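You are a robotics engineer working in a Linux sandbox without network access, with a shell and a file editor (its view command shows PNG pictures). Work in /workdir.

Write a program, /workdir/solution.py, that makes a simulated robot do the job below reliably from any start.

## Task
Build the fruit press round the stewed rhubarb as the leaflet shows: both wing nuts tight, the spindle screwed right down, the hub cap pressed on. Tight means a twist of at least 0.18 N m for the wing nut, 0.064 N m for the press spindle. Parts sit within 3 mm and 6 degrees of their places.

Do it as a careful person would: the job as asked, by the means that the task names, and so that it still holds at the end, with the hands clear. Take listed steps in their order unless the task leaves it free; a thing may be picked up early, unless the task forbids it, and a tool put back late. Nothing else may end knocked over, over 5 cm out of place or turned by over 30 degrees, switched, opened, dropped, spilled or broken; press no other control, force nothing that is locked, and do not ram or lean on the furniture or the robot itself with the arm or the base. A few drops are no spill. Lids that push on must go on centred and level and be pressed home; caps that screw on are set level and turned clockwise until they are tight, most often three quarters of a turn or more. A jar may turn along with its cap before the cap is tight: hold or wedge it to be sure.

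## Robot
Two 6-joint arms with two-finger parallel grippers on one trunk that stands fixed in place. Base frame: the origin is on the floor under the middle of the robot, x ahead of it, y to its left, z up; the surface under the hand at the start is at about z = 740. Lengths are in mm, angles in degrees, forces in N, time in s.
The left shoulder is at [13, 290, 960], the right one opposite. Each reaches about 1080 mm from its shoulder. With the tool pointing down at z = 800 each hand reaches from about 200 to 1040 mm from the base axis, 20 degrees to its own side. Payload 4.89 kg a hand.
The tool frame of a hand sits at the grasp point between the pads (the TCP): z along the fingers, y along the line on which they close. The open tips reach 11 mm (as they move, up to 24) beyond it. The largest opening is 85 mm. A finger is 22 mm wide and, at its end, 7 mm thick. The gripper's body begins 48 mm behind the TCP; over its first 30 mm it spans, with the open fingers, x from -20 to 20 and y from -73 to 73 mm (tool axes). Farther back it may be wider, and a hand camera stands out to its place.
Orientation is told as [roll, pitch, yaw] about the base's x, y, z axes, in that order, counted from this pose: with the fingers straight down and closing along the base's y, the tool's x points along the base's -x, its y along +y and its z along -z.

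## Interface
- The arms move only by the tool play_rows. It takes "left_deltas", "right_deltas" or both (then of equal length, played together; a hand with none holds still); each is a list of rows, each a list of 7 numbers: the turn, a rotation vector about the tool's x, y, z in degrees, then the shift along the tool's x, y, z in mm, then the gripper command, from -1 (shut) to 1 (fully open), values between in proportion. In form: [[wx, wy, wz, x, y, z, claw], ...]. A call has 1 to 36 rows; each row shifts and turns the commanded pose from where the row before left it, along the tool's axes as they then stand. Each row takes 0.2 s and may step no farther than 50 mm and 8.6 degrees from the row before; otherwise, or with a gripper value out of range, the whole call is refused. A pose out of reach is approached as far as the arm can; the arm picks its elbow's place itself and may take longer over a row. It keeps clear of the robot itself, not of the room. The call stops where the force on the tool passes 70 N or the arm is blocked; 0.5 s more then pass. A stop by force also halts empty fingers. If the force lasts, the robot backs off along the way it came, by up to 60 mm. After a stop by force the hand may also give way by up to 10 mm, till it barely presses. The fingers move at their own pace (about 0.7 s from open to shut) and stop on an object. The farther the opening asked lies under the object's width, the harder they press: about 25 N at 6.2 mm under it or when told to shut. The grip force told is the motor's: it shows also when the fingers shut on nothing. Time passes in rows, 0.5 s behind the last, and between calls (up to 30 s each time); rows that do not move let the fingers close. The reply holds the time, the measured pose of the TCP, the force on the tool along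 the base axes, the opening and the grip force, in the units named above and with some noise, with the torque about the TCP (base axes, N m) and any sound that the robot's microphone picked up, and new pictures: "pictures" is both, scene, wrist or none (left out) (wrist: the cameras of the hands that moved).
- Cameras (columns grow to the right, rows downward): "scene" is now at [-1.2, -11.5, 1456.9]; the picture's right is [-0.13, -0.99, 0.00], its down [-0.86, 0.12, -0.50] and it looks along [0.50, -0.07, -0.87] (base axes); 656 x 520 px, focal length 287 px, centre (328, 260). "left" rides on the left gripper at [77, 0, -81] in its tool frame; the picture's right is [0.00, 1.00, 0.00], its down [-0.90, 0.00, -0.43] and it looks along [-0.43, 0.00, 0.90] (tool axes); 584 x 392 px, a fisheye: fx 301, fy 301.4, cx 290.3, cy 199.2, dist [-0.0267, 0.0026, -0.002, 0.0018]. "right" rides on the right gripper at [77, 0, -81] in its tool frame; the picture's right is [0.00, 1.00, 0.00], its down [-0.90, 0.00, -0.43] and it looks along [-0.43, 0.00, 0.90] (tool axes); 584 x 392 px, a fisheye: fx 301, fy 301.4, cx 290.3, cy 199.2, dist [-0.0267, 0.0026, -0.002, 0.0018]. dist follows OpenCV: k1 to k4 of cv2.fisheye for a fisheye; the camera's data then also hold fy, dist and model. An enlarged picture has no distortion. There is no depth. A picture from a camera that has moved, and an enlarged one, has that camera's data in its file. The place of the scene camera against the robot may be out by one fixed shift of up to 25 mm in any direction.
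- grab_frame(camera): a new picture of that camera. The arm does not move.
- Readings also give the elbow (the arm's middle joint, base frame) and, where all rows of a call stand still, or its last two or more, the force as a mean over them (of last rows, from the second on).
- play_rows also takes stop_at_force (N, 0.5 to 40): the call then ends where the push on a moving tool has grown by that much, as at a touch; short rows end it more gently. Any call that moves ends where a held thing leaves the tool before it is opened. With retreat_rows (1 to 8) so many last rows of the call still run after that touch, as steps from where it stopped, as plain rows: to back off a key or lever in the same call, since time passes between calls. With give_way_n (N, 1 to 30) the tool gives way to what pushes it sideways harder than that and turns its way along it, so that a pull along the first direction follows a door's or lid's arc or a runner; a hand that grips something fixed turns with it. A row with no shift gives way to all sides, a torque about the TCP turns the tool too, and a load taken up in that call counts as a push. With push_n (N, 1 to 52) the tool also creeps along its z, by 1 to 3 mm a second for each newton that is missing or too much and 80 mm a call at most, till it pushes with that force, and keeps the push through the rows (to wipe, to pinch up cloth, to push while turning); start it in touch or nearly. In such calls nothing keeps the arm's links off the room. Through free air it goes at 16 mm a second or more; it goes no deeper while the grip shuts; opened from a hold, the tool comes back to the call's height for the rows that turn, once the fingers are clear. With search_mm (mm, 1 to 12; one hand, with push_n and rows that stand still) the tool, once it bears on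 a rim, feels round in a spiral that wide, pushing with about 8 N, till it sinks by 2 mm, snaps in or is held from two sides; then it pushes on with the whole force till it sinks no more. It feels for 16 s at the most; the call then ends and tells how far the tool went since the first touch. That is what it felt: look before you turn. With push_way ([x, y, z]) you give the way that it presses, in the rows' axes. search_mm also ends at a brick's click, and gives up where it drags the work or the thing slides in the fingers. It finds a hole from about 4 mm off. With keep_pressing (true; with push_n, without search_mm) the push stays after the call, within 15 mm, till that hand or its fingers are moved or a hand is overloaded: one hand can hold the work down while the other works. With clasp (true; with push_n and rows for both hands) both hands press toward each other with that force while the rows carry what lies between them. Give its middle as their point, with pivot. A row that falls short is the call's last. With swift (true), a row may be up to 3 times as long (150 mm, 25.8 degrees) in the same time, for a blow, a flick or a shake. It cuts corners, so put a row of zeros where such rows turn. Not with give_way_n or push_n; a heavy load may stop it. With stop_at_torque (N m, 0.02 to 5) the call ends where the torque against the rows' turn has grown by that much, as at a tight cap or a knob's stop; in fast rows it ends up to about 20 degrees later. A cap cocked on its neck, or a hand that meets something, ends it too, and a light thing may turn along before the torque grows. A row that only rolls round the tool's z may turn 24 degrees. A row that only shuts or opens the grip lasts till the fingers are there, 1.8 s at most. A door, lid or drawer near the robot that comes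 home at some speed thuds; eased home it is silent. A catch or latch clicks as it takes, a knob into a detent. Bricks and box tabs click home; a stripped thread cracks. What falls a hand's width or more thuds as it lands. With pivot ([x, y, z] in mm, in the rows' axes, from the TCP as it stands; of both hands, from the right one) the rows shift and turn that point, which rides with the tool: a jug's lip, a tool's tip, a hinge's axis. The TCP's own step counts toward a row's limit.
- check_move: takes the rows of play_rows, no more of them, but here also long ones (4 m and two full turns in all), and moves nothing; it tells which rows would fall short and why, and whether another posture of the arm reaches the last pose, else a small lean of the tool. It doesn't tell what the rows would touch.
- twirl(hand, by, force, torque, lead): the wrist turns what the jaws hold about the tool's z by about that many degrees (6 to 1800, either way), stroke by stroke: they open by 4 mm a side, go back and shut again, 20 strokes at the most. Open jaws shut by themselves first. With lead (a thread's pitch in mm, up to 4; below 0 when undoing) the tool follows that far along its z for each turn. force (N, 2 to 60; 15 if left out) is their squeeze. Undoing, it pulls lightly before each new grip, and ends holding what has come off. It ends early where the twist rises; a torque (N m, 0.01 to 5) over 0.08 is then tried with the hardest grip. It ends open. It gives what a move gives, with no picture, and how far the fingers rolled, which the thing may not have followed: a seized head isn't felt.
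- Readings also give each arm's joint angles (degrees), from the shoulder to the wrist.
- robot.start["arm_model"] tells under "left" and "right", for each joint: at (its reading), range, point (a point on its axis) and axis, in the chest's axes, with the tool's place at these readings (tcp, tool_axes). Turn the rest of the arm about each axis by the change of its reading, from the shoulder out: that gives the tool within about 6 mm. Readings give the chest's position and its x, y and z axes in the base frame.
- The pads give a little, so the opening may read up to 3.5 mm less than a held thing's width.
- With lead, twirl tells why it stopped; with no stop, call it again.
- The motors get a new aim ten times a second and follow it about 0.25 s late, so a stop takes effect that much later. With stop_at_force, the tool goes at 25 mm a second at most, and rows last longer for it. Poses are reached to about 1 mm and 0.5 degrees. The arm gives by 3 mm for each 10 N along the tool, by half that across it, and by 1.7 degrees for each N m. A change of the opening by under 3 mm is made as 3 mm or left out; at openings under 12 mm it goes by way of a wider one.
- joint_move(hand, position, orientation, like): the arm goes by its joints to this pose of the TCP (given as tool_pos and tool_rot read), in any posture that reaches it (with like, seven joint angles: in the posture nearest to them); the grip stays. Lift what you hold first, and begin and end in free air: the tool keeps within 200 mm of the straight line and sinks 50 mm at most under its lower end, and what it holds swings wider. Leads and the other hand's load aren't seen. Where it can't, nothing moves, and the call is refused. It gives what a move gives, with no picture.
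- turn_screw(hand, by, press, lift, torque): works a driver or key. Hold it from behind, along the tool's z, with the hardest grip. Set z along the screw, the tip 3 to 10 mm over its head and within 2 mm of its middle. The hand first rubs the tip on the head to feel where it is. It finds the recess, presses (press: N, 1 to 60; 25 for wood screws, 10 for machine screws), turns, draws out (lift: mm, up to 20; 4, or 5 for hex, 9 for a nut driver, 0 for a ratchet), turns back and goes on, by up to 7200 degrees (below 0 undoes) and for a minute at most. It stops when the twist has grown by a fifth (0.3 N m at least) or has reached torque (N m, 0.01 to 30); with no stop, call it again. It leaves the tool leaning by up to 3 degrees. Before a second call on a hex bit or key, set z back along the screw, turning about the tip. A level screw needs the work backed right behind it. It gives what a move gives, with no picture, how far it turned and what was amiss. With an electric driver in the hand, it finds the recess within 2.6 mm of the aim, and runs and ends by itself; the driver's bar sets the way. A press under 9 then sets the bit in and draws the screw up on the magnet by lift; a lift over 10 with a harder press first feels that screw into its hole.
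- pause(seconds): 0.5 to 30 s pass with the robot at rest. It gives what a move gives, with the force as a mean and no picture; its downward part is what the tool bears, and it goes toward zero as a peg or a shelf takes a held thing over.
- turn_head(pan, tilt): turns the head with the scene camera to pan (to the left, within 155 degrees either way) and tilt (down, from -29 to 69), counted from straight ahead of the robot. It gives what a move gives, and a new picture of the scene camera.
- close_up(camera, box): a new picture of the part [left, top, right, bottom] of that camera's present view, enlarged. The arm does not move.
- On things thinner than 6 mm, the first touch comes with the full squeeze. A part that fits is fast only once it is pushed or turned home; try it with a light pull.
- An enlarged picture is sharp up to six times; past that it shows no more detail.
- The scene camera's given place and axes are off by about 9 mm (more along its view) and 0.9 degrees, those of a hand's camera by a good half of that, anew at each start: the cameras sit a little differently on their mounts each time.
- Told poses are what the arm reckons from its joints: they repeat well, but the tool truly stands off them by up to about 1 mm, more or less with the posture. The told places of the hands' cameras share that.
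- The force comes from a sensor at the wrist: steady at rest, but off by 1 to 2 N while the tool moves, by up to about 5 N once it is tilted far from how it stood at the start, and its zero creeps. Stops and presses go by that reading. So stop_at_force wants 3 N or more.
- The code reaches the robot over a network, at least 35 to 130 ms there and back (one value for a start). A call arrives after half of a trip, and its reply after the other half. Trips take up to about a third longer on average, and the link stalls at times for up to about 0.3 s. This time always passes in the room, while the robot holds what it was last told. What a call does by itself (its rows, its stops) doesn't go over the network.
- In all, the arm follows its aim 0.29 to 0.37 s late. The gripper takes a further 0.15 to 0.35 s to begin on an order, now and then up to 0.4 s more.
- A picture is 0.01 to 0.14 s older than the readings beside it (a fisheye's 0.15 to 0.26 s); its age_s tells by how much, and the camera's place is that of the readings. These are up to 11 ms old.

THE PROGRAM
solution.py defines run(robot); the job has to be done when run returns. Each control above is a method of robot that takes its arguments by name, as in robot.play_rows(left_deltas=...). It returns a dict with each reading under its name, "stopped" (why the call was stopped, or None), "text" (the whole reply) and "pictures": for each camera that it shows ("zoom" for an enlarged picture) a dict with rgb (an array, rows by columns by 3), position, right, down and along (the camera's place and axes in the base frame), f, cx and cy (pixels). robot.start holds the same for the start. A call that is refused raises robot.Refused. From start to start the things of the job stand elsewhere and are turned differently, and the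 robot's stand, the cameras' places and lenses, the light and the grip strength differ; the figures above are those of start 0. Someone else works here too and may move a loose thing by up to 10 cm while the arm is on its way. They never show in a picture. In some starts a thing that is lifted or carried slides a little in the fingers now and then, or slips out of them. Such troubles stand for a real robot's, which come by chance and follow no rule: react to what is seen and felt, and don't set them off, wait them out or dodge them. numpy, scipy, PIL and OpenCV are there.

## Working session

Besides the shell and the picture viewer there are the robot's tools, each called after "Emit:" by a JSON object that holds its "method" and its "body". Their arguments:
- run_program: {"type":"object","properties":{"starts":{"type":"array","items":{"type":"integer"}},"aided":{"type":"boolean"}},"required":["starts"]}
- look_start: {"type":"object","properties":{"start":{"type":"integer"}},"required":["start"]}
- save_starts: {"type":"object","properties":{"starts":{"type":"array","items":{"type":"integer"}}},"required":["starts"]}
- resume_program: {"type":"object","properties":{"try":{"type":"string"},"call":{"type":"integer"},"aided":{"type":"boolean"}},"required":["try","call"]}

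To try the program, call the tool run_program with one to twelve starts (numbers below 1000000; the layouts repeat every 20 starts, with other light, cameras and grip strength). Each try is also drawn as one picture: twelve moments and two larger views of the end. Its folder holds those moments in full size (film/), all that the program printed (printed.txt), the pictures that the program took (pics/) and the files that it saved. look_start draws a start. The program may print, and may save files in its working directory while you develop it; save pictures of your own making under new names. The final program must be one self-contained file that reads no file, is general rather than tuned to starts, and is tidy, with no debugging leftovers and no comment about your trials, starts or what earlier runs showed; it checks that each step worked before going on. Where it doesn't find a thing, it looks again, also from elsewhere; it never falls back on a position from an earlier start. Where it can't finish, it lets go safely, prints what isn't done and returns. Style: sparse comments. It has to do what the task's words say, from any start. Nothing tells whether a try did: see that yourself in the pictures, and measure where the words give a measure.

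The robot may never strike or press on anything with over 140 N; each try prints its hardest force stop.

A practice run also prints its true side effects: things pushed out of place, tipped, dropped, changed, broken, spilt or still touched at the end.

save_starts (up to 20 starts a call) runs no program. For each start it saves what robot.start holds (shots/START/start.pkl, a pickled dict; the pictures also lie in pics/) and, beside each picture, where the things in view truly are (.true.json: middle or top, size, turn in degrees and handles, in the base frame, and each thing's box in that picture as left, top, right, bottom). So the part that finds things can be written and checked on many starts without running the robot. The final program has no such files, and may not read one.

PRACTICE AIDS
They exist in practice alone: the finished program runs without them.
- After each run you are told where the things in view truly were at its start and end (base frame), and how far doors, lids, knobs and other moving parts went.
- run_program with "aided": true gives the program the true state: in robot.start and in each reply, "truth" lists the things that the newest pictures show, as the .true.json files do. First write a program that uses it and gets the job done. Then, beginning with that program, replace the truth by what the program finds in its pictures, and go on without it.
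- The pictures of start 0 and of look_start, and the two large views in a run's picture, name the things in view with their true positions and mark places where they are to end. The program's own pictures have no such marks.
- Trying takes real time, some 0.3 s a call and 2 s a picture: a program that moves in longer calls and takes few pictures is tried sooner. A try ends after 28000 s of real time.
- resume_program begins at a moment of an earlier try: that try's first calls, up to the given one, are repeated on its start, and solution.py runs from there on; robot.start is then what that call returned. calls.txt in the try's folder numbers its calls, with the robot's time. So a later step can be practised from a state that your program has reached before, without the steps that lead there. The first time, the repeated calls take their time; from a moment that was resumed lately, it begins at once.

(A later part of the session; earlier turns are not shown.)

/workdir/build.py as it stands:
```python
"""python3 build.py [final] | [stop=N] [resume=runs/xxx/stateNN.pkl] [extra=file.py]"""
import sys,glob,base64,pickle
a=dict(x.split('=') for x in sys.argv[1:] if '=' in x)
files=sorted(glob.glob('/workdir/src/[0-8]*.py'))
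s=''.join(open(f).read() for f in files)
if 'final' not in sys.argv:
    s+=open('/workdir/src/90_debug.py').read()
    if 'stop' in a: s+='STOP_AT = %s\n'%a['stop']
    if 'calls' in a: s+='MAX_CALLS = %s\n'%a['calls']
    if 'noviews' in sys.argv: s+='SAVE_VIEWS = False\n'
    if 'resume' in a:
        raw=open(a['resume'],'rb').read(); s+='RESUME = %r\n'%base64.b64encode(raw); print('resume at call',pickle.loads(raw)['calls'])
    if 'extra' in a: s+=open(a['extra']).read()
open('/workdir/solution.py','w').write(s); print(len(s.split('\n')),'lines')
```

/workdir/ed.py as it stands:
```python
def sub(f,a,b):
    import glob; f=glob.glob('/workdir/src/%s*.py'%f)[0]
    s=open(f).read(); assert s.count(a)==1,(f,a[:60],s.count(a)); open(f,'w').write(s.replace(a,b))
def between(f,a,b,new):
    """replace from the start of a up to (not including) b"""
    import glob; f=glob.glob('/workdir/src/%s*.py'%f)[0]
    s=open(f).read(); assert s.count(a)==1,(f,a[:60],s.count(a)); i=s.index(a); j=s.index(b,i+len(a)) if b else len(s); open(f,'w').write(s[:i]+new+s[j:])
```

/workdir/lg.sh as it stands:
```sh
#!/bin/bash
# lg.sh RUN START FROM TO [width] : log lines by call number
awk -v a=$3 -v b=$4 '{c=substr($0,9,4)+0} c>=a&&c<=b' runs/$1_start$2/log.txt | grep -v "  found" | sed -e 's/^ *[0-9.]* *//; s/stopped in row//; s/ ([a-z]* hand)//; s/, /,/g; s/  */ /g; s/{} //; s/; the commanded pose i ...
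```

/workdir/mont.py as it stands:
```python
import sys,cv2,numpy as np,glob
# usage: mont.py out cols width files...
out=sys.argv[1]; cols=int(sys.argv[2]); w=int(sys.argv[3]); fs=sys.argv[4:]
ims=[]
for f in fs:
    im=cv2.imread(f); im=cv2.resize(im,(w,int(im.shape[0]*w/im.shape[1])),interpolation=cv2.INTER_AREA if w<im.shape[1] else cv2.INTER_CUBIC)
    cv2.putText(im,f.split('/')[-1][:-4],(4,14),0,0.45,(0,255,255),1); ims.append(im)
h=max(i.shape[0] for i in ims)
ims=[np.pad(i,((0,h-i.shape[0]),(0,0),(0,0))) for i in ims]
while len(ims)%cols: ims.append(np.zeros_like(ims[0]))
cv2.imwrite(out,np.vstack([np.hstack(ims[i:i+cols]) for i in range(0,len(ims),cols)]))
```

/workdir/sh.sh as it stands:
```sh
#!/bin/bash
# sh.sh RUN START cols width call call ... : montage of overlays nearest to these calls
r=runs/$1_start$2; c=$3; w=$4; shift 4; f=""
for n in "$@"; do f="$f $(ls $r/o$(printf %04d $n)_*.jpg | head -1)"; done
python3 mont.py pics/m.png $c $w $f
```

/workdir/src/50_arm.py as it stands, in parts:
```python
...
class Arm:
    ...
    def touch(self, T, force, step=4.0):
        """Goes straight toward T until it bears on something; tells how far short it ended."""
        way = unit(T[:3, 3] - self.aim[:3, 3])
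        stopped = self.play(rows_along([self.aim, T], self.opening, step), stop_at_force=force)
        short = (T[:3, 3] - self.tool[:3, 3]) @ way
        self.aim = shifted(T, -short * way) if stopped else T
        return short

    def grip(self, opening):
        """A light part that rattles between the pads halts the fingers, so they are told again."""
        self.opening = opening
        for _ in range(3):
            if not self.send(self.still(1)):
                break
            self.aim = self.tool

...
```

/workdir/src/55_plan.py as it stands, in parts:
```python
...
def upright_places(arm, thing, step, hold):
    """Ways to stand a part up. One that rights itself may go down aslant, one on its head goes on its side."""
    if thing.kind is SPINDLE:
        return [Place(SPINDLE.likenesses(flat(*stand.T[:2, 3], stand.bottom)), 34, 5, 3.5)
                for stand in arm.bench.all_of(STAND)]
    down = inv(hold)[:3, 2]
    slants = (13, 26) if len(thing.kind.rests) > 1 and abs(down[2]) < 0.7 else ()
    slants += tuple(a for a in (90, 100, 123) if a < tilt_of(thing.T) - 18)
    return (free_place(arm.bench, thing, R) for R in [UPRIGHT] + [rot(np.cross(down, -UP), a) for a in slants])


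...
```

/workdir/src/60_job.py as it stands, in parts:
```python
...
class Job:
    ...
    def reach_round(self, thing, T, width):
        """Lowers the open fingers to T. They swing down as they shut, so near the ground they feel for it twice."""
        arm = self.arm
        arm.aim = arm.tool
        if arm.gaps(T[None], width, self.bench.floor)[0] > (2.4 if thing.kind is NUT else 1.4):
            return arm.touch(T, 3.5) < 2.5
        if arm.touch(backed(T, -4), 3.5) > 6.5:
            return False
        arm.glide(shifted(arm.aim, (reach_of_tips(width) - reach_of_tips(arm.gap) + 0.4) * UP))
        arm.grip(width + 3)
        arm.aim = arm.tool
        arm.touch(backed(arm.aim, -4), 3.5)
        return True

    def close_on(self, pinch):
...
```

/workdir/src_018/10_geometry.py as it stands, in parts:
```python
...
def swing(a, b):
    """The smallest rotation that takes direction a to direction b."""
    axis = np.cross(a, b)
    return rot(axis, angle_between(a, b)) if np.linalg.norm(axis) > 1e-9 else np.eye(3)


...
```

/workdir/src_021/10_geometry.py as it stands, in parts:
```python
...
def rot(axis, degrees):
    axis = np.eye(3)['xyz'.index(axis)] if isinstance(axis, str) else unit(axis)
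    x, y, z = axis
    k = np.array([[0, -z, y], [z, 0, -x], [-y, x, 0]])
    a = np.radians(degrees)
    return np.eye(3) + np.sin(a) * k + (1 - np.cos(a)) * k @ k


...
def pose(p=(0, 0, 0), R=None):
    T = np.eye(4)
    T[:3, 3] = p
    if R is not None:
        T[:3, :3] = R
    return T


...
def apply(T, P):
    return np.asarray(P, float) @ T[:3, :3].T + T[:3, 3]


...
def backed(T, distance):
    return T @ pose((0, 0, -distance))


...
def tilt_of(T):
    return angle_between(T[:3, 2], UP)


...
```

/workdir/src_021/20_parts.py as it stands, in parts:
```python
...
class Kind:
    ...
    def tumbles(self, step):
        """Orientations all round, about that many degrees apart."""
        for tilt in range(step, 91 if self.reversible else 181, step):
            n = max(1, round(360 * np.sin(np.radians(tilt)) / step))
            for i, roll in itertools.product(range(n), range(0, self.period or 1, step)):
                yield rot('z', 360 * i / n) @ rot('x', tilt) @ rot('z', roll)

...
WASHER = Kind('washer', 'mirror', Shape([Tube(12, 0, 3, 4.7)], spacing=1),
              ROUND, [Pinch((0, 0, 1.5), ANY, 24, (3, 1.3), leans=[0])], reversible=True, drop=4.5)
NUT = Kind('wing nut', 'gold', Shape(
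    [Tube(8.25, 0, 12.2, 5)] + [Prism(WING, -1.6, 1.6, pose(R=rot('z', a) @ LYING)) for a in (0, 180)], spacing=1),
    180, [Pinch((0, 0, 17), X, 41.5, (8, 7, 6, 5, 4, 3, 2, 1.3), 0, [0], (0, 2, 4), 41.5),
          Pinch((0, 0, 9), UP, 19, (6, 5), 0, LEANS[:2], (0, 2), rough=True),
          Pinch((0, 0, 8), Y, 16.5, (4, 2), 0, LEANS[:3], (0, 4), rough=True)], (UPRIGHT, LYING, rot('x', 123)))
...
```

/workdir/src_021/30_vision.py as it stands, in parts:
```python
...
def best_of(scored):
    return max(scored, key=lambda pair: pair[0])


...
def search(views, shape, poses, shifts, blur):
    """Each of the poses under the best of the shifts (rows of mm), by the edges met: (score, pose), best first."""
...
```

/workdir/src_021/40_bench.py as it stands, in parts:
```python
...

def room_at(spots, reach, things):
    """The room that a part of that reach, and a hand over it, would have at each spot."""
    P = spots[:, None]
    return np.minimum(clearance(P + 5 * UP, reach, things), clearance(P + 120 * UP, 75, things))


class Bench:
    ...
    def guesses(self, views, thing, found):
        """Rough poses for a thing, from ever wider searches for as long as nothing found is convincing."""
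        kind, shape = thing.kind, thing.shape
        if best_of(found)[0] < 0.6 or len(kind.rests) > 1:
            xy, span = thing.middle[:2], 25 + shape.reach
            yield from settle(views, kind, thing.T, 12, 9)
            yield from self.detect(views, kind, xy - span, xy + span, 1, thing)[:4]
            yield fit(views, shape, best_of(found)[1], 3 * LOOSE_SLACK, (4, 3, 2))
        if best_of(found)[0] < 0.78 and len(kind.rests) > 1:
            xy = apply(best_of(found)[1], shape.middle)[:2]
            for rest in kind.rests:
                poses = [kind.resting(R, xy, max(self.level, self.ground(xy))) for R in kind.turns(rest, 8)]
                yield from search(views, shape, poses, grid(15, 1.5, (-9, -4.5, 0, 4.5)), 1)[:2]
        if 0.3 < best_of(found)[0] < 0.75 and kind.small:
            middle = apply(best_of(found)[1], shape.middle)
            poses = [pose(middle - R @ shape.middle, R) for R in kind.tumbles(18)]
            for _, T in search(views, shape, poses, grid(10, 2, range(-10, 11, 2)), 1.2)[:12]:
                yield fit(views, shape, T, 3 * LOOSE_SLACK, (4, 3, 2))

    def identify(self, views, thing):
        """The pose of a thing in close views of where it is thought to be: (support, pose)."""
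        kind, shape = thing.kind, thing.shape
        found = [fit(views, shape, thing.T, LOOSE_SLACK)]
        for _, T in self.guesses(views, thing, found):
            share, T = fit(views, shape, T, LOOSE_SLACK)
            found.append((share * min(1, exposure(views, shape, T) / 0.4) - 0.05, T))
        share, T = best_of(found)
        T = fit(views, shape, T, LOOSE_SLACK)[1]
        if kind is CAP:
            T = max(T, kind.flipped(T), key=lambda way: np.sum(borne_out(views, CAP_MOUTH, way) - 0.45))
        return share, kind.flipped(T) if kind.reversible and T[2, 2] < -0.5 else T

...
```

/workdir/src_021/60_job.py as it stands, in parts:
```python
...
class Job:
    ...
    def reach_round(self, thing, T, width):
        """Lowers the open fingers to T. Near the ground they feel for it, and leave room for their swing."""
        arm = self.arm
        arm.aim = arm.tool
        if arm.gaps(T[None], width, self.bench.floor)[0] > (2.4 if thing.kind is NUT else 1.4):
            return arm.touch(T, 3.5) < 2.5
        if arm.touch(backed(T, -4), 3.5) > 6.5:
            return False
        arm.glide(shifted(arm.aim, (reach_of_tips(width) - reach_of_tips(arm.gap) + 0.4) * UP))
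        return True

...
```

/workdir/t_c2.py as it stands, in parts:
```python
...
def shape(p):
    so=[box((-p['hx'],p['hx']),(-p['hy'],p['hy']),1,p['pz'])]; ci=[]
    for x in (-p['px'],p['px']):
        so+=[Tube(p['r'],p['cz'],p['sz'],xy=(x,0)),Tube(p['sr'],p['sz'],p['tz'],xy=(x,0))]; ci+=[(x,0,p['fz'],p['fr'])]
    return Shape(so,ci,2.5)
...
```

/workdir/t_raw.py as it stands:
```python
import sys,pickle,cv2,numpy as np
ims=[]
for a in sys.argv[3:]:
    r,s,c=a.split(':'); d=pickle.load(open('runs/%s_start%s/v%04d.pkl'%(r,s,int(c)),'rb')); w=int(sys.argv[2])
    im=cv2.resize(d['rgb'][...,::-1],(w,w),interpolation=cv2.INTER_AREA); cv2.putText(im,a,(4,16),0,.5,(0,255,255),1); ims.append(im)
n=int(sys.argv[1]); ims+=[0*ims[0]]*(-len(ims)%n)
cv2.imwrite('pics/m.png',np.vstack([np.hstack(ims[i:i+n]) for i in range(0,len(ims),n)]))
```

```bash
cd /workdir && python3 t_raw.py 6 220 026:172:908 026:172:911 026:179:995 026:179:998 026:173:933 026:173:936; sed -n '/STEP 16/,$p' runs/019_start112/log.txt | grep "inspect\|plan\|TROUBLE\|force': 4}" | sed -e 's/^ *[0-9.]* *//; s/hub cap//; s/  */ /g; s/ miss .*//; s/ F .*//' | cut -c1-130; echo; sed -n '/STEP 16/,$p' runs/019_start119/log.txt | grep "inspect\|plan\|TROUBLE\|force': 4}" | sed -e 's/^ *[0-9.]* *//; s/hub cap//; s/  */ /g; s/ miss .*//; s/ F .*//' | cut -c1-130; ./lg.sh 026 172 924 930 150
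```

```text
1011 inspect 1.00 [ 469.1 -557.1 755.5] tilt 178.5 yaw -0.0 moved 14.7 179.2
1011 plan right pinch [0. 0. 7.] facing 0 lean -24 depth 1.5 aside -4 [ 469. -551.7 768.8] tilt 156.0 yaw 90.0
1026 . r 6 {'stop_at_force': 4} [455.1, -504.2, 771.6] [1.1, 56.3, -118.1]
1034 inspect 0.73 [ 459.9 -493.8 761.5] tilt 98.0 yaw -28.8 moved 3.0 2.1
1034 plan right pinch [0. 0. 7.] facing 0 lean -12 depth 4.5 aside 0 [ 465.2 -484.1 779.9] tilt 168.0 yaw 61.2
1052 . r 6 {'stop_at_force': 4} [456.2, -503.5, 769.0] [-1.2, 65.3, -120.8]
1060 inspect 0.92 [ 463.7 -488.6 748.2] tilt 1.4 yaw -0.0 moved 5.1 32.1
1060 plan right pinch [0. 0. 7.] facing 1 lean 0 depth 4.5 aside 0 [ 463.8 -488.5 775.6] tilt 180.0 yaw 105.0
1085 inspect 0.93 [ 340.5 -110.1 977.4] tilt 1.4 yaw 59.9 moved 1.1 1.3
1099 inspect 0.94 [ 340.8 -110.2 975.8] tilt 1.2 yaw 59.9 moved 1.7 0.6

1125 inspect 1.00 [ 518.7 -505.2 754.4] tilt 178.7 yaw -0.0 moved 13.8 178.9
1125 plan right pinch [0. 0. 7.] facing 0 lean -24 depth 1.5 aside -4 [ 518.7 -499.8 768.8] tilt 156.0 yaw 90.0
1140 . r 6 {'stop_at_force': 4} [503.8, -455.9, 771.3] [1.0, 56.4, -118.8]
1148 inspect 0.71 [ 505.7 -446.5 759.4] tilt 93.7 yaw -29.7 moved 6.9 6.2
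1148 plan left pinch [0. 0. 7.] facing 0 lean -24 depth 1.5 aside 7 [ 516.9 -426.8 777.9] tilt 156.0 yaw 60.3
1151 plan left pinch [0. 0. 7.] facing 12 lean 24 depth 1.5 aside -7 [ 516.9 -426.8 777.9] tilt 156.0 yaw -119.7
1151 plan right pinch [0. 0. 7.] facing 0 lean 0 depth 4.5 aside 0 [ 509.1 -440.4 779.7] tilt 180.0 yaw 60.3
1166 . r 6 {'stop_at_force': 4} [505.5, -452.8, 768.8] [0.5, 65.5, -119.3]
1174 inspect 0.93 [ 513.4 -441.9 749. ] tilt 1.7 yaw 0.0 moved 5.8 39.3
1174 plan right pinch [0. 0. 7.] facing 1 lean 0 depth 4.5 aside 0 [ 513.6 -442. 775.3] tilt 180.0 yaw 105.0
1198 inspect 0.92 [389.8 -60.7 977.1] tilt 2.1 yaw 59.9 moved 1.7 1.9
1212 inspect 0.94 [389.9 -60.9 975.7] tilt 1.2 yaw 59.9 moved 1.3 0.9
924 hold 0.95 shift [-0. -0.2 0. ] turn [-0. -0.3 0. ] gap 21.6
924 - lower right
925 . r 3 [459.6,-504.9,790.0] [1.2,45.1,-102.2] F [0.1,0.1,2.3] T [-0.25,0.06,0.04] gap 21.6 34.9 
926 . r 6 {force: 4} [459.2,-505.3,773.8] [1.2,45.1,-102.2] F [-0.2,0.1,3.1] T [-0.3,0.05,0.0] gap 21.6 34.6 STOP 6: the force on the tool changed by 
927 . r 1 [459.2,-505.3,773.7] [1.3,45.6,-102.2] F [-0.2,0.4,2.5] T [-0.28,0.04,0.01] gap 29.5 0.1 
928 . r 5 [452.9,-529.1,798.9] [1.5,45.5,-102.1] F [-0.2,0.6,2.2] T [-0.27,0.04,-0.02] gap 29.5 0.0 
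930 . r 8 [463.0,-523.0,833.5] [0.2,25.3,-89.7] F [-0.5,-0.2,0.9] T [-0.04,-0.06,0.0] gap 85.3 0.2 
```

View /workdir/pics/m.png

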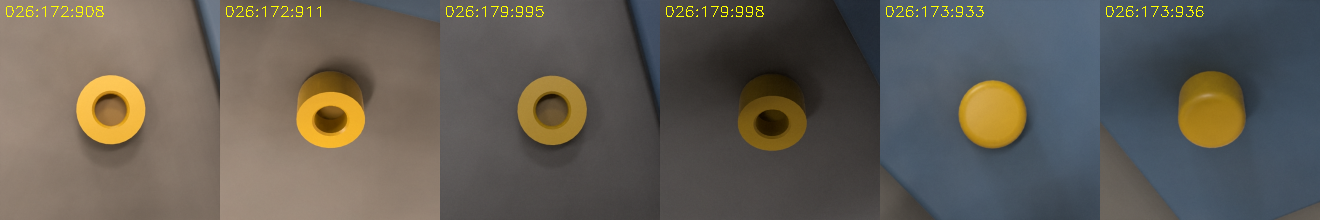

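```bash
cd /workdir && ./lg.sh 026 172 445 459 140 | sed 's/ T \[[^]]*\]//'; echo; ./lg.sh 026 172 620 627 140| sed 's/ T \[[^]]*\]//'; echo; ./lg.sh 026 175 346 400 140 | grep "inspect\|plan\|force\|TROUB\|last\|hold\| [lr] 1 " | sed 's/ T \[[^]]*\]//'; echo;  ./lg.sh 026 171 900 1220 140 | grep "inspect\|plan\|TROUB\|STOP\|hold" | sed 's/ T \[[^]]*\]//; s/ miss.*//'; grep "found spindle \[" runs/026_start171/log.txt | cut -c9-80
```

```text
446 . r 36 [377.4,-403.9,836.7] [0.2,-0.2,146.1] F [0.1,0.0,0.4] gap 48.9 0.0 
447 . r 2 [377.4,-403.9,836.7] [0.2,-0.2,146.1] F [0.1,-0.1,0.4] gap 48.9 0.1 
448 . r 6 [378.1,-403.9,796.7] [0.2,-0.1,146.1] F [0.3,-0.4,1.3] gap 48.9 0.0 
449 last look 0.93 [ 364.7 -394.3 757.4] tilt 90.1 yaw 56.0 moved 0.6 0.3
450 . r 3 [378.1,-403.9,792.5] [0.2,-0.2,146.1] F [0.1,-0.3,0.4] gap 48.9 0.0 
451 . r 7 {force: 3.5} [379.8,-403.4,770.1] [-0.3,0.1,146.2] F [0.4,-0.8,1.7] gap 48.9 0.1 STOP 7: the force on the tool 
452 . r 3 [379.9,-403.3,771.7] [-0.4,0.2,146.1] F [0.3,-0.2,1.1] gap 48.9 0.2 
453 . r 1 [379.9,-403.3,771.7] [-0.4,0.2,146.1] F [0.4,-0.3,1.2] gap 44.8 0.0 
454 . r 2 {force: 3.5} [379.6,-403.4,770.7] [-0.3,0.1,146.1] F [0.5,-0.4,1.8] gap 44.8 0.1 STOP 2: the force on the tool 
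455 . r 1 [379.6,-403.4,770.7] [-0.4,0.2,146.1] F [0.4,-0.4,1.3] gap 44.8 0.0 
456 . r 1 [379.2,-404.2,771.9] [0.0,0.0,146.2] F [1.1,-0.5,-0.1] gap 41.2 33.1 STOP 1: the force on the tool passed its l
457 . r 1 [379.4,-404.2,771.7] [-0.1,-0.1,146.2] F [0.1,-0.5,0.6] gap 41.2 33.4 
458 . r 1 [379.4,-404.2,771.5] [-0.1,-0.1,146.1] F [-2.3,2.5,10.7] gap 41.2 33.1 
459 . r 5 [379.6,-404.2,796.2] [-0.1,0.0,146.1] F [0.6,-0.1,-0.2] gap 41.2 32.5 

620 . r 7 {force: 3.5} [351.6,-478.9,769.9] [-0.2,0.0,77.2] F [1.0,-0.4,1.6] gap 49.1 0.0 STOP 7: the force on the tool ch
621 . r 3 [351.8,-478.7,771.0] [-0.3,0.0,77.2] F [0.4,-0.2,-0.3] gap 49.1 0.0 
622 . r 1 [351.8,-478.6,771.0] [-0.3,0.0,77.2] F [0.5,-0.3,-0.3] gap 44.4 0.1 
623 . r 1 {force: 3.5} [351.9,-478.7,770.8] [-0.2,0.0,77.2] F [0.6,-0.3,0.3] gap 44.4 0.0 STOP 1: the force on the tool c
624 . r 1 [351.8,-478.7,770.8] [-0.3,0.0,77.2] F [0.4,-0.4,-0.1] gap 44.4 0.0 
625 . r 1 [352.5,-479.0,772.4] [-0.1,0.0,77.2] F [2.3,-1.5,0.8] gap 41.2 33.3 STOP 1: the force on the tool passed its li
626 . r 1 [352.3,-478.8,771.6] [-0.2,0.0,77.2] F [0.2,-0.6,-0.6] gap 41.2 33.7 
627 . r 1 [352.3,-478.8,771.5] [-0.3,0.0,77.2] F [0.4,0.0,0.4] gap 41.2 33.4 

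349 inspect cross beam 0.80 [509.5 -38.2 748.3] tilt 1.4 yaw 89.2 moved 2.3 8.2 miss 122.3 -151.3 1.5 roll -0
349 plan right pinch [-15. 0. 11.] facing 0 lean 0 depth 3 aside 0 cross beam [509.1 -53.2 780.8] tilt 180.0 yaw -90.8
353 last look 0.90 [508.8 -37.8 749.5] tilt 0.1 yaw 89.2 moved 0.6 0.1
355 . r 5 {force: 3.5} [508.8,-52.5,785.4] [0.1,0.2,89.3] F [1.7,0.7,0.6] gap 41.3 0.0 STOP 5: the force on the tool chang
356 TROUBLE in pick : the fingers missed the cross beam
362 inspect cross beam 0.90 [508.8 -38.5 748.4] tilt 1.1 yaw 89.2 moved 1.3 1.1 miss 122.0 -151.2 1.4 roll -0
362 plan right pinch [ 0. 0. 11.] facing 0 lean -12 depth 1 aside 0 cross beam [508.9 -43.1 782.3] tilt 168.0 yaw -90.8
366 last look 0.92 [508.7 -38.4 749.4] tilt 0.7 yaw 89.2 moved 0.2 0.7
368 . r 10 {force: 3.5} [509.3,-43.4,785.5] [0.3,-11.3,89.3] F [0.6,-0.1,-0.2] gap 41.3 0.1 STOP 10: the force on the to
369 TROUBLE in pick : the fingers missed the cross beam
376 inspect cross beam 0.83 [508.9 -38.6 749.7] tilt 0.8 yaw 89.1 moved 0.4 1.0 miss 122.1 -149.9 1.2 roll -0
376 plan right pinch [-15. 0. 11.] facing 0 lean -12 depth 1 aside 0 cross beam [508.7 -58.2 782.3] tilt 168.0 yaw -90.9
380 last look 0.85 [508.8 -38.8 749.4] tilt 0.7 yaw 89.2 moved 0.3 0.7
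382 . r 10 {force: 3.5} [508.4,-58.5,787.4] [0.1,-11.6,89.0] F [0.2,0.7,0.0] gap 41.3 0.1 STOP 10: the force on the to
383 TROUBLE in pick : the fingers missed the cross beam
389 inspect cross beam 0.86 [509. -38.2 749.3] tilt 0.6 yaw 89.1 moved 0.6 1.0 miss 122.1 -150.3 1.2 roll 0
389 plan right pinch [ 0. 0. 14.] facing 0 lean -24 depth 3 aside -7 cross beam [509.1 -40.1 784.8] tilt 156.0 yaw -90.9
393 last look 0.87 [508.9 -38.4 749.5] tilt 0.5 yaw 89.2 moved 0.2 0.5
395 . r 11 {force: 3.5} [508.9,-40.0,784.9] [0.1,-23.2,89.1] F [0.0,-0.1,0.0] gap 41.3 0.1 
396 . r 1 [508.9,-40.0,784.9] [0.1,-23.3,89.1] F [0.9,0.2,-0.1] gap 33.9 31.8 
398 hold 0.80 shift [-0.2 0.3 0.7] turn [0.3 0.1 0. ] gap 33.9

908 hold 0.67 shift [-0. -0. 0.2] turn [ 0. -0.2 0.2] gap 9.7
910 . r 21 [449.5,-238.4,856.8] [8.4,5.0,100.3] F [-0.4,-0.1,2.2] gap 0.0 24.8 STOP 4: the held thing left the tool
911 TROUBLE in put : 4: the held thing left the tool
925 inspect spindle 0.50 [ 445.7 -215.5 754. ] tilt 84.1 yaw 23.9 moved 94.8 17.1
965 inspect spindle 0.47 [362.3 -59.1 841.9] tilt 1.7 yaw -0.0 moved 48.1 2.0
996 inspect spindle 0.50 [ 490.7 -319.5 772.9] tilt 93.1 yaw -156.5 moved 1.4 1.3
1026 inspect spindle 0.49 [ 490.8 -320.3 773.7] tilt 95.4 yaw -157.4 moved 1.3 0.4
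1062 inspect spindle 0.45 [324.2 24.6 782.4] tilt 6.0 yaw -0.1 moved 29.2 4.7
1101 inspect spindle 0.46 [367.7 -3.6 934.1] tilt 91.8 yaw -1.2 moved 155.9 92.7
1136 inspect spindle 0.42 [332.9 45.2 786.4] tilt 2.9 yaw 0.0 moved 36.0 2.7
1164 inspect spindle 0.21 [ 215.5 -143.8 772.9] tilt 90.2 yaw -0.1 moved 17.9 0.4
1200 inspect spindle 0.45 [370. -53.2 773.9] tilt 1.2 yaw 0.0 moved 8.2 1.6
  60   found spindle [ 448.3 -204.5  763.3] tilt 90 yaw 15
 949   found spindle [357.1 -72.7 843.4] tilt 2 yaw 0
 987   found spindle [ 472.  -276.1  769.8] tilt 92 yaw -158
1017   found spindle [ 471.6 -277.2  768.1] tilt 96 yaw -157
1047   found spindle [297.   35.2 823. ] tilt 2 yaw -0
1087   found spindle [362.9 -75.1 843.4] tilt 1 yaw -0
1123   found spindle [302.   60.9 843.3] tilt 2 yaw -0
1157   found spindle [ 220.7 -206.2  764. ] tilt 91 yaw 0
1186   found spindle [371.9 -60.1 822.7] tilt 1 yaw -0
1224   found spindle [212.3 296.3 763.7] tilt 91 yaw 170
1254   found spindle [ 464.4 -258.2  767.1] tilt 83 yaw 23
```

```bash
cd /workdir && ./lg.sh 026 171 1254 1300 140 | grep "inspect\|plan\|TROUB\|STOP\|hold" | sed 's/ T \[[^]]*\]//; s/ miss.*//'; ls runs/026_start171/o{09[12],125,126}*inspect* | tr '\n' ' '; ./sh.sh 026 171 4 320 $(ls runs/026_start171/o{09[12],125,126}*inspect* | sed 's/.*\/o0*//; s/_.*//' | tr '\n' ' ')
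```

```text
1260 inspect spindle 0.66 [ 447.7 -219.4 752.3] tilt 72.2 yaw 23.5 moved 10.4 11.1
1260 plan right pinch [ 0. 0. 58.] facing 12 lean 0 depth 7 aside -4 spindle [ 468.1 -266.4 787.1] tilt 180.0 yaw -66.5
1269 hold 0.79 shift [0.1 0.1 0.1] turn [0. 1.1 0. ] gap 29.5
1273 hold 0.80 shift [0.2 0.2 0.1] turn [-0.1 0.3 -0.3] gap 29.5
1276 . r 11 {force: 5} [489.1,-173.1,808.1] [-1.0,71.4,89.3] F [-0.5,-4.4,8.7] gap 29.5 33.8 STOP 11: the force on the t
1284 inspect spindle 0.92 [ 489. -189.7 748.1] tilt 0.4 yaw 0.2 moved 0.9 0.3
1284 plan right pinch [ 0. 0. 58.] facing 22 lean 0 depth 7 aside 0 spindle [ 489.1 -189.4 823.7] tilt 180.0 yaw 60.3
1293 hold 0.82 shift [-0.2 0.3 0.3] turn [ 0.5 0.7 -0. ] gap 29.5
1298 hold 0.83 shift [-0.5 -0. 4.2] turn [-0.7 -1.4 0. ] gap 29.5
runs/026_start171/o0922_inspect.jpg runs/026_start171/o0925_inspect.jpg runs/026_start171/o1257_inspect.jpg runs/026_start171/o1260_inspect.jpg 
```

View /workdir/pics/m.png

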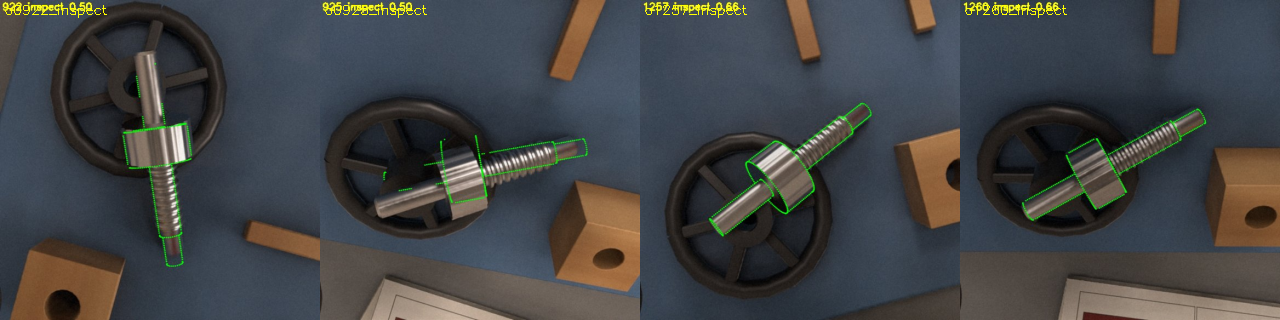

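```bash
cd /workdir && cat > e.py <<'EOF'
from ed import *
sub('40',"""        if 0.3 < best_of(found)[0] < 0.75 and kind.small:
            middle = apply(best_of(found)[1], shape.middle)
            poses = [pose(middle - R @ shape.middle, R) for R in kind.tumbles(18)]
""","""        share, T = best_of(found)
        if 0.3 < share < (0.75 if kind.small else 0.62):
            middle, ways = apply(T, shape.middle), kind.tumbles(18) if kind.small else propped_up(T[:3, :3])
            poses = [pose(middle - R @ shape.middle, R) for R in ways]
""")
sub('40',"""def room_at(""",'''def propped_up(R):
    """Orientations of a part that lies about that way, or end for end, but partly on something else."""
    slopes = range(-24, 25, 6)
    return [rot('x', a) @ rot('y', b) @ rot('z', end) @ R for a in slopes for b in slopes for end in (0, 180)]


def room_at(''')
sub('55',"""    slants += tuple(a for a in (90, 100, 123) if a < tilt_of(thing.T) - 18)
""","""    slants += tuple(a for a in ((90, 100, 123) if thing.kind is NUT else (90, 100)) if a < tilt_of(thing.T) - 18)
""")
sub('60',"""        arm.grip(width + 3)
        arm.aim = arm.tool
        arm.touch(backed(arm.aim, -4), 3.5)
        return True
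""","""        if thing.kind is WASHER:
            arm.grip(width + 3)
            arm.aim = arm.tool
            arm.touch(backed(arm.aim, -4), 3.5)
        return True
""")
sub('60','''They swing down as they shut, so near the ground they feel for it twice."""''','''Near the ground they feel for it, and leave room for their swing."""''')
EOF
python3 e.py; awk 'length>120' src/[1-6]*.py; python3 build.py; export OMP_NUM_THREADS=1; timeout 500 python3 t_insp.py 026_start171 spindle bad; cat runs/0{19,20,21,26}_start*/log.txt | python3 -c "
import sys,re,collections,numpy as np
D=collections.defaultdict(list)
for l in sys.stdin:
    m=re.search(r' inspect (.*?) (\d\.\d\d) ',l)
    if m: D[m[1]].append(float(m[2]))
for k,v in D.items(): print(k,len(v),[x for x in sorted(v) if x>0.4][:14],np.median(v))
"
```

```text
2225 lines
71 899 spindle old 0.78 [ 434.2 -159.6  762.9] t 89.6 y 15.5 | new 0.78 [ 434.2 -159.6  762.9] t 90 y 15 r -0  3.3s
71 925 spindle old 0.50 [ 445.7 -215.5  754. ] t 84.1 y 23.9 | new 0.65 [ 447.9 -219.7  753.1] t 72 y 26 r 8 DIFF 8.1s
71 965 spindle old 0.47 [362.3 -59.1 841.9] t 1.7 y -0.0 | new 0.53 [355.4 -59.1 837.2] t 6 y 180 r 6 DIFF 10.1s
71 996 spindle old 0.50 [ 490.7 -319.5  772.9] t 93.1 y -156.5 | new 0.61 [ 491.  -320.2  788.3] t 107 y -151 r -19 DIFF 8.9s
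71 1026 spindle old 0.49 [ 490.8 -320.3  773.7] t 95.4 y -157.4 | new 0.61 [ 491.1 -320.3  787.7] t 107 y -167 r 30 DIFF 8.9s
71 1062 spindle old 0.45 [324.2  24.6 782.4] t 6.0 y -0.1 | new 0.45 [324.2  24.6 782.4] t 6 y -0 r 6  10.3s
71 1101 spindle old 0.46 [367.7  -3.6 934.1] t 91.8 y -1.2 | new 0.48 [373.1  -3.  934. ] t 92 y -0 r -24 DIFF 8.3s
71 1136 spindle old 0.42 [332.9  45.2 786.4] t 2.9 y 0.0 | new 0.44 [314.9  29.5 795.4] t 15 y -1 r -14 DIFF 9.6s
71 1164 spindle old 0.21 [ 215.5 -143.8  772.9] t 90.2 y -0.1 | new 0.21 [ 215.5 -143.8  772.9] t 90 y -0 r -0  3.3s
71 1200 spindle old 0.45 [370.  -53.2 773.9] t 1.2 y 0.0 | new 0.47 [340.9 -74.4 783.7] t 32 y -8 r -24 DIFF 10.2s
71 1233 spindle old 0.14 [224.7 190.5 767.2] t 91.8 y -179.6 | new 0.14 [224.7 190.5 767.2] t 92 y -180 r 0  2.9s
71 1260 spindle old 0.66 [ 447.7 -219.4  752.3] t 72.2 y 23.5 | new 0.66 [ 447.7 -219.4  752.3] t 72 y 24 r 0  4.3s
juice pan 98 [0.62, 0.63, 0.64, 0.65, 0.65, 0.65, 0.67, 0.68, 0.68, 0.68, 0.69, 0.69, 0.69, 0.69] 0.75
basket 97 [0.68, 0.69, 0.69, 0.7, 0.7, 0.71, 0.71, 0.72, 0.73, 0.74, 0.74, 0.74, 0.74, 0.75] 0.8
half-round board 196 [0.79, 0.8, 0.81, 0.81, 0.82, 0.83, 0.84, 0.84, 0.84, 0.84, 0.85, 0.85, 0.85, 0.86] 0.94
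pressing block 206 [0.72, 0.72, 0.73, 0.74, 0.75, 0.76, 0.76, 0.76, 0.77, 0.77, 0.77, 0.77, 0.78, 0.78] 0.88
pressure pad 94 [0.65, 0.73, 0.73, 0.75, 0.78, 0.79, 0.79, 0.8, 0.81, 0.81, 0.81, 0.82, 0.82, 0.83] 0.9
spacer collar 252 [0.41, 0.41, 0.41, 0.42, 0.42, 0.42, 0.43, 0.43, 0.44, 0.44, 0.45, 0.45, 0.46, 0.47] 0.97
cross beam 96 [0.63, 0.79, 0.8, 0.8, 0.83, 0.83, 0.83, 0.84, 0.85, 0.85, 0.85, 0.86, 0.86, 0.86] 0.92
washer 205 [0.46, 0.77, 0.82, 0.83, 0.9, 0.91, 0.91, 0.93, 0.94, 0.94, 0.94, 0.94, 0.95, 0.95] 0.98
wing nut 605 [0.45, 0.46, 0.47, 0.48, 0.48, 0.48, 0.5, 0.5, 0.5, 0.51, 0.51, 0.51, 0.51, 0.52] 0.92
spindle 211 [0.41, 0.42, 0.45, 0.45, 0.46, 0.47, 0.49, 0.5, 0.5, 0.61, 0.65, 0.66, 0.68, 0.68] 0.91
hand wheel 85 [0.78, 0.81, 0.84, 0.86, 0.87, 0.87, 0.87, 0.87, 0.87, 0.87, 0.87, 0.88, 0.88, 0.88] 0.9
hub cap 164 [0.71, 0.73, 0.88, 0.88, 0.89, 0.9, 0.9, 0.9, 0.9, 0.9, 0.91, 0.91, 0.92, 0.92] 0.95
```

```bash
cd /workdir && wc -l src/* && grep -n "0.52" src/*.py
```

```text
   260 src/10_geometry.py
    95 src/15_arm.py
   190 src/20_parts.py
   203 src/30_vision.py
    91 src/35_detect.py
    28 src/36_scene.py
   213 src/40_bench.py
   253 src/50_arm.py
   222 src/55_plan.py
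   552 src/60_job.py
   117 src/90_debug.py
    55 src/explib.py
    57 src/xarm.py
  2336 total
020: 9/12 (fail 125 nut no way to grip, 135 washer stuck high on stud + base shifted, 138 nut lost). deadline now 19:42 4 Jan
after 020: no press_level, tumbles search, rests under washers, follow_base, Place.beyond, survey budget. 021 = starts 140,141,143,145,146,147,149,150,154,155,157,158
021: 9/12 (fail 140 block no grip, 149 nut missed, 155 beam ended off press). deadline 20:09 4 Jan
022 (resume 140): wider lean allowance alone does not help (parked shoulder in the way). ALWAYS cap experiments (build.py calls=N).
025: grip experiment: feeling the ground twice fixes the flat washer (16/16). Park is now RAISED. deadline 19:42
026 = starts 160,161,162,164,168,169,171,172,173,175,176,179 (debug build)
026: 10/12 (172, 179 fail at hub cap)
src/60_job.py:162:        return share > (0.64 if thing.kind.small else 0.52)
```

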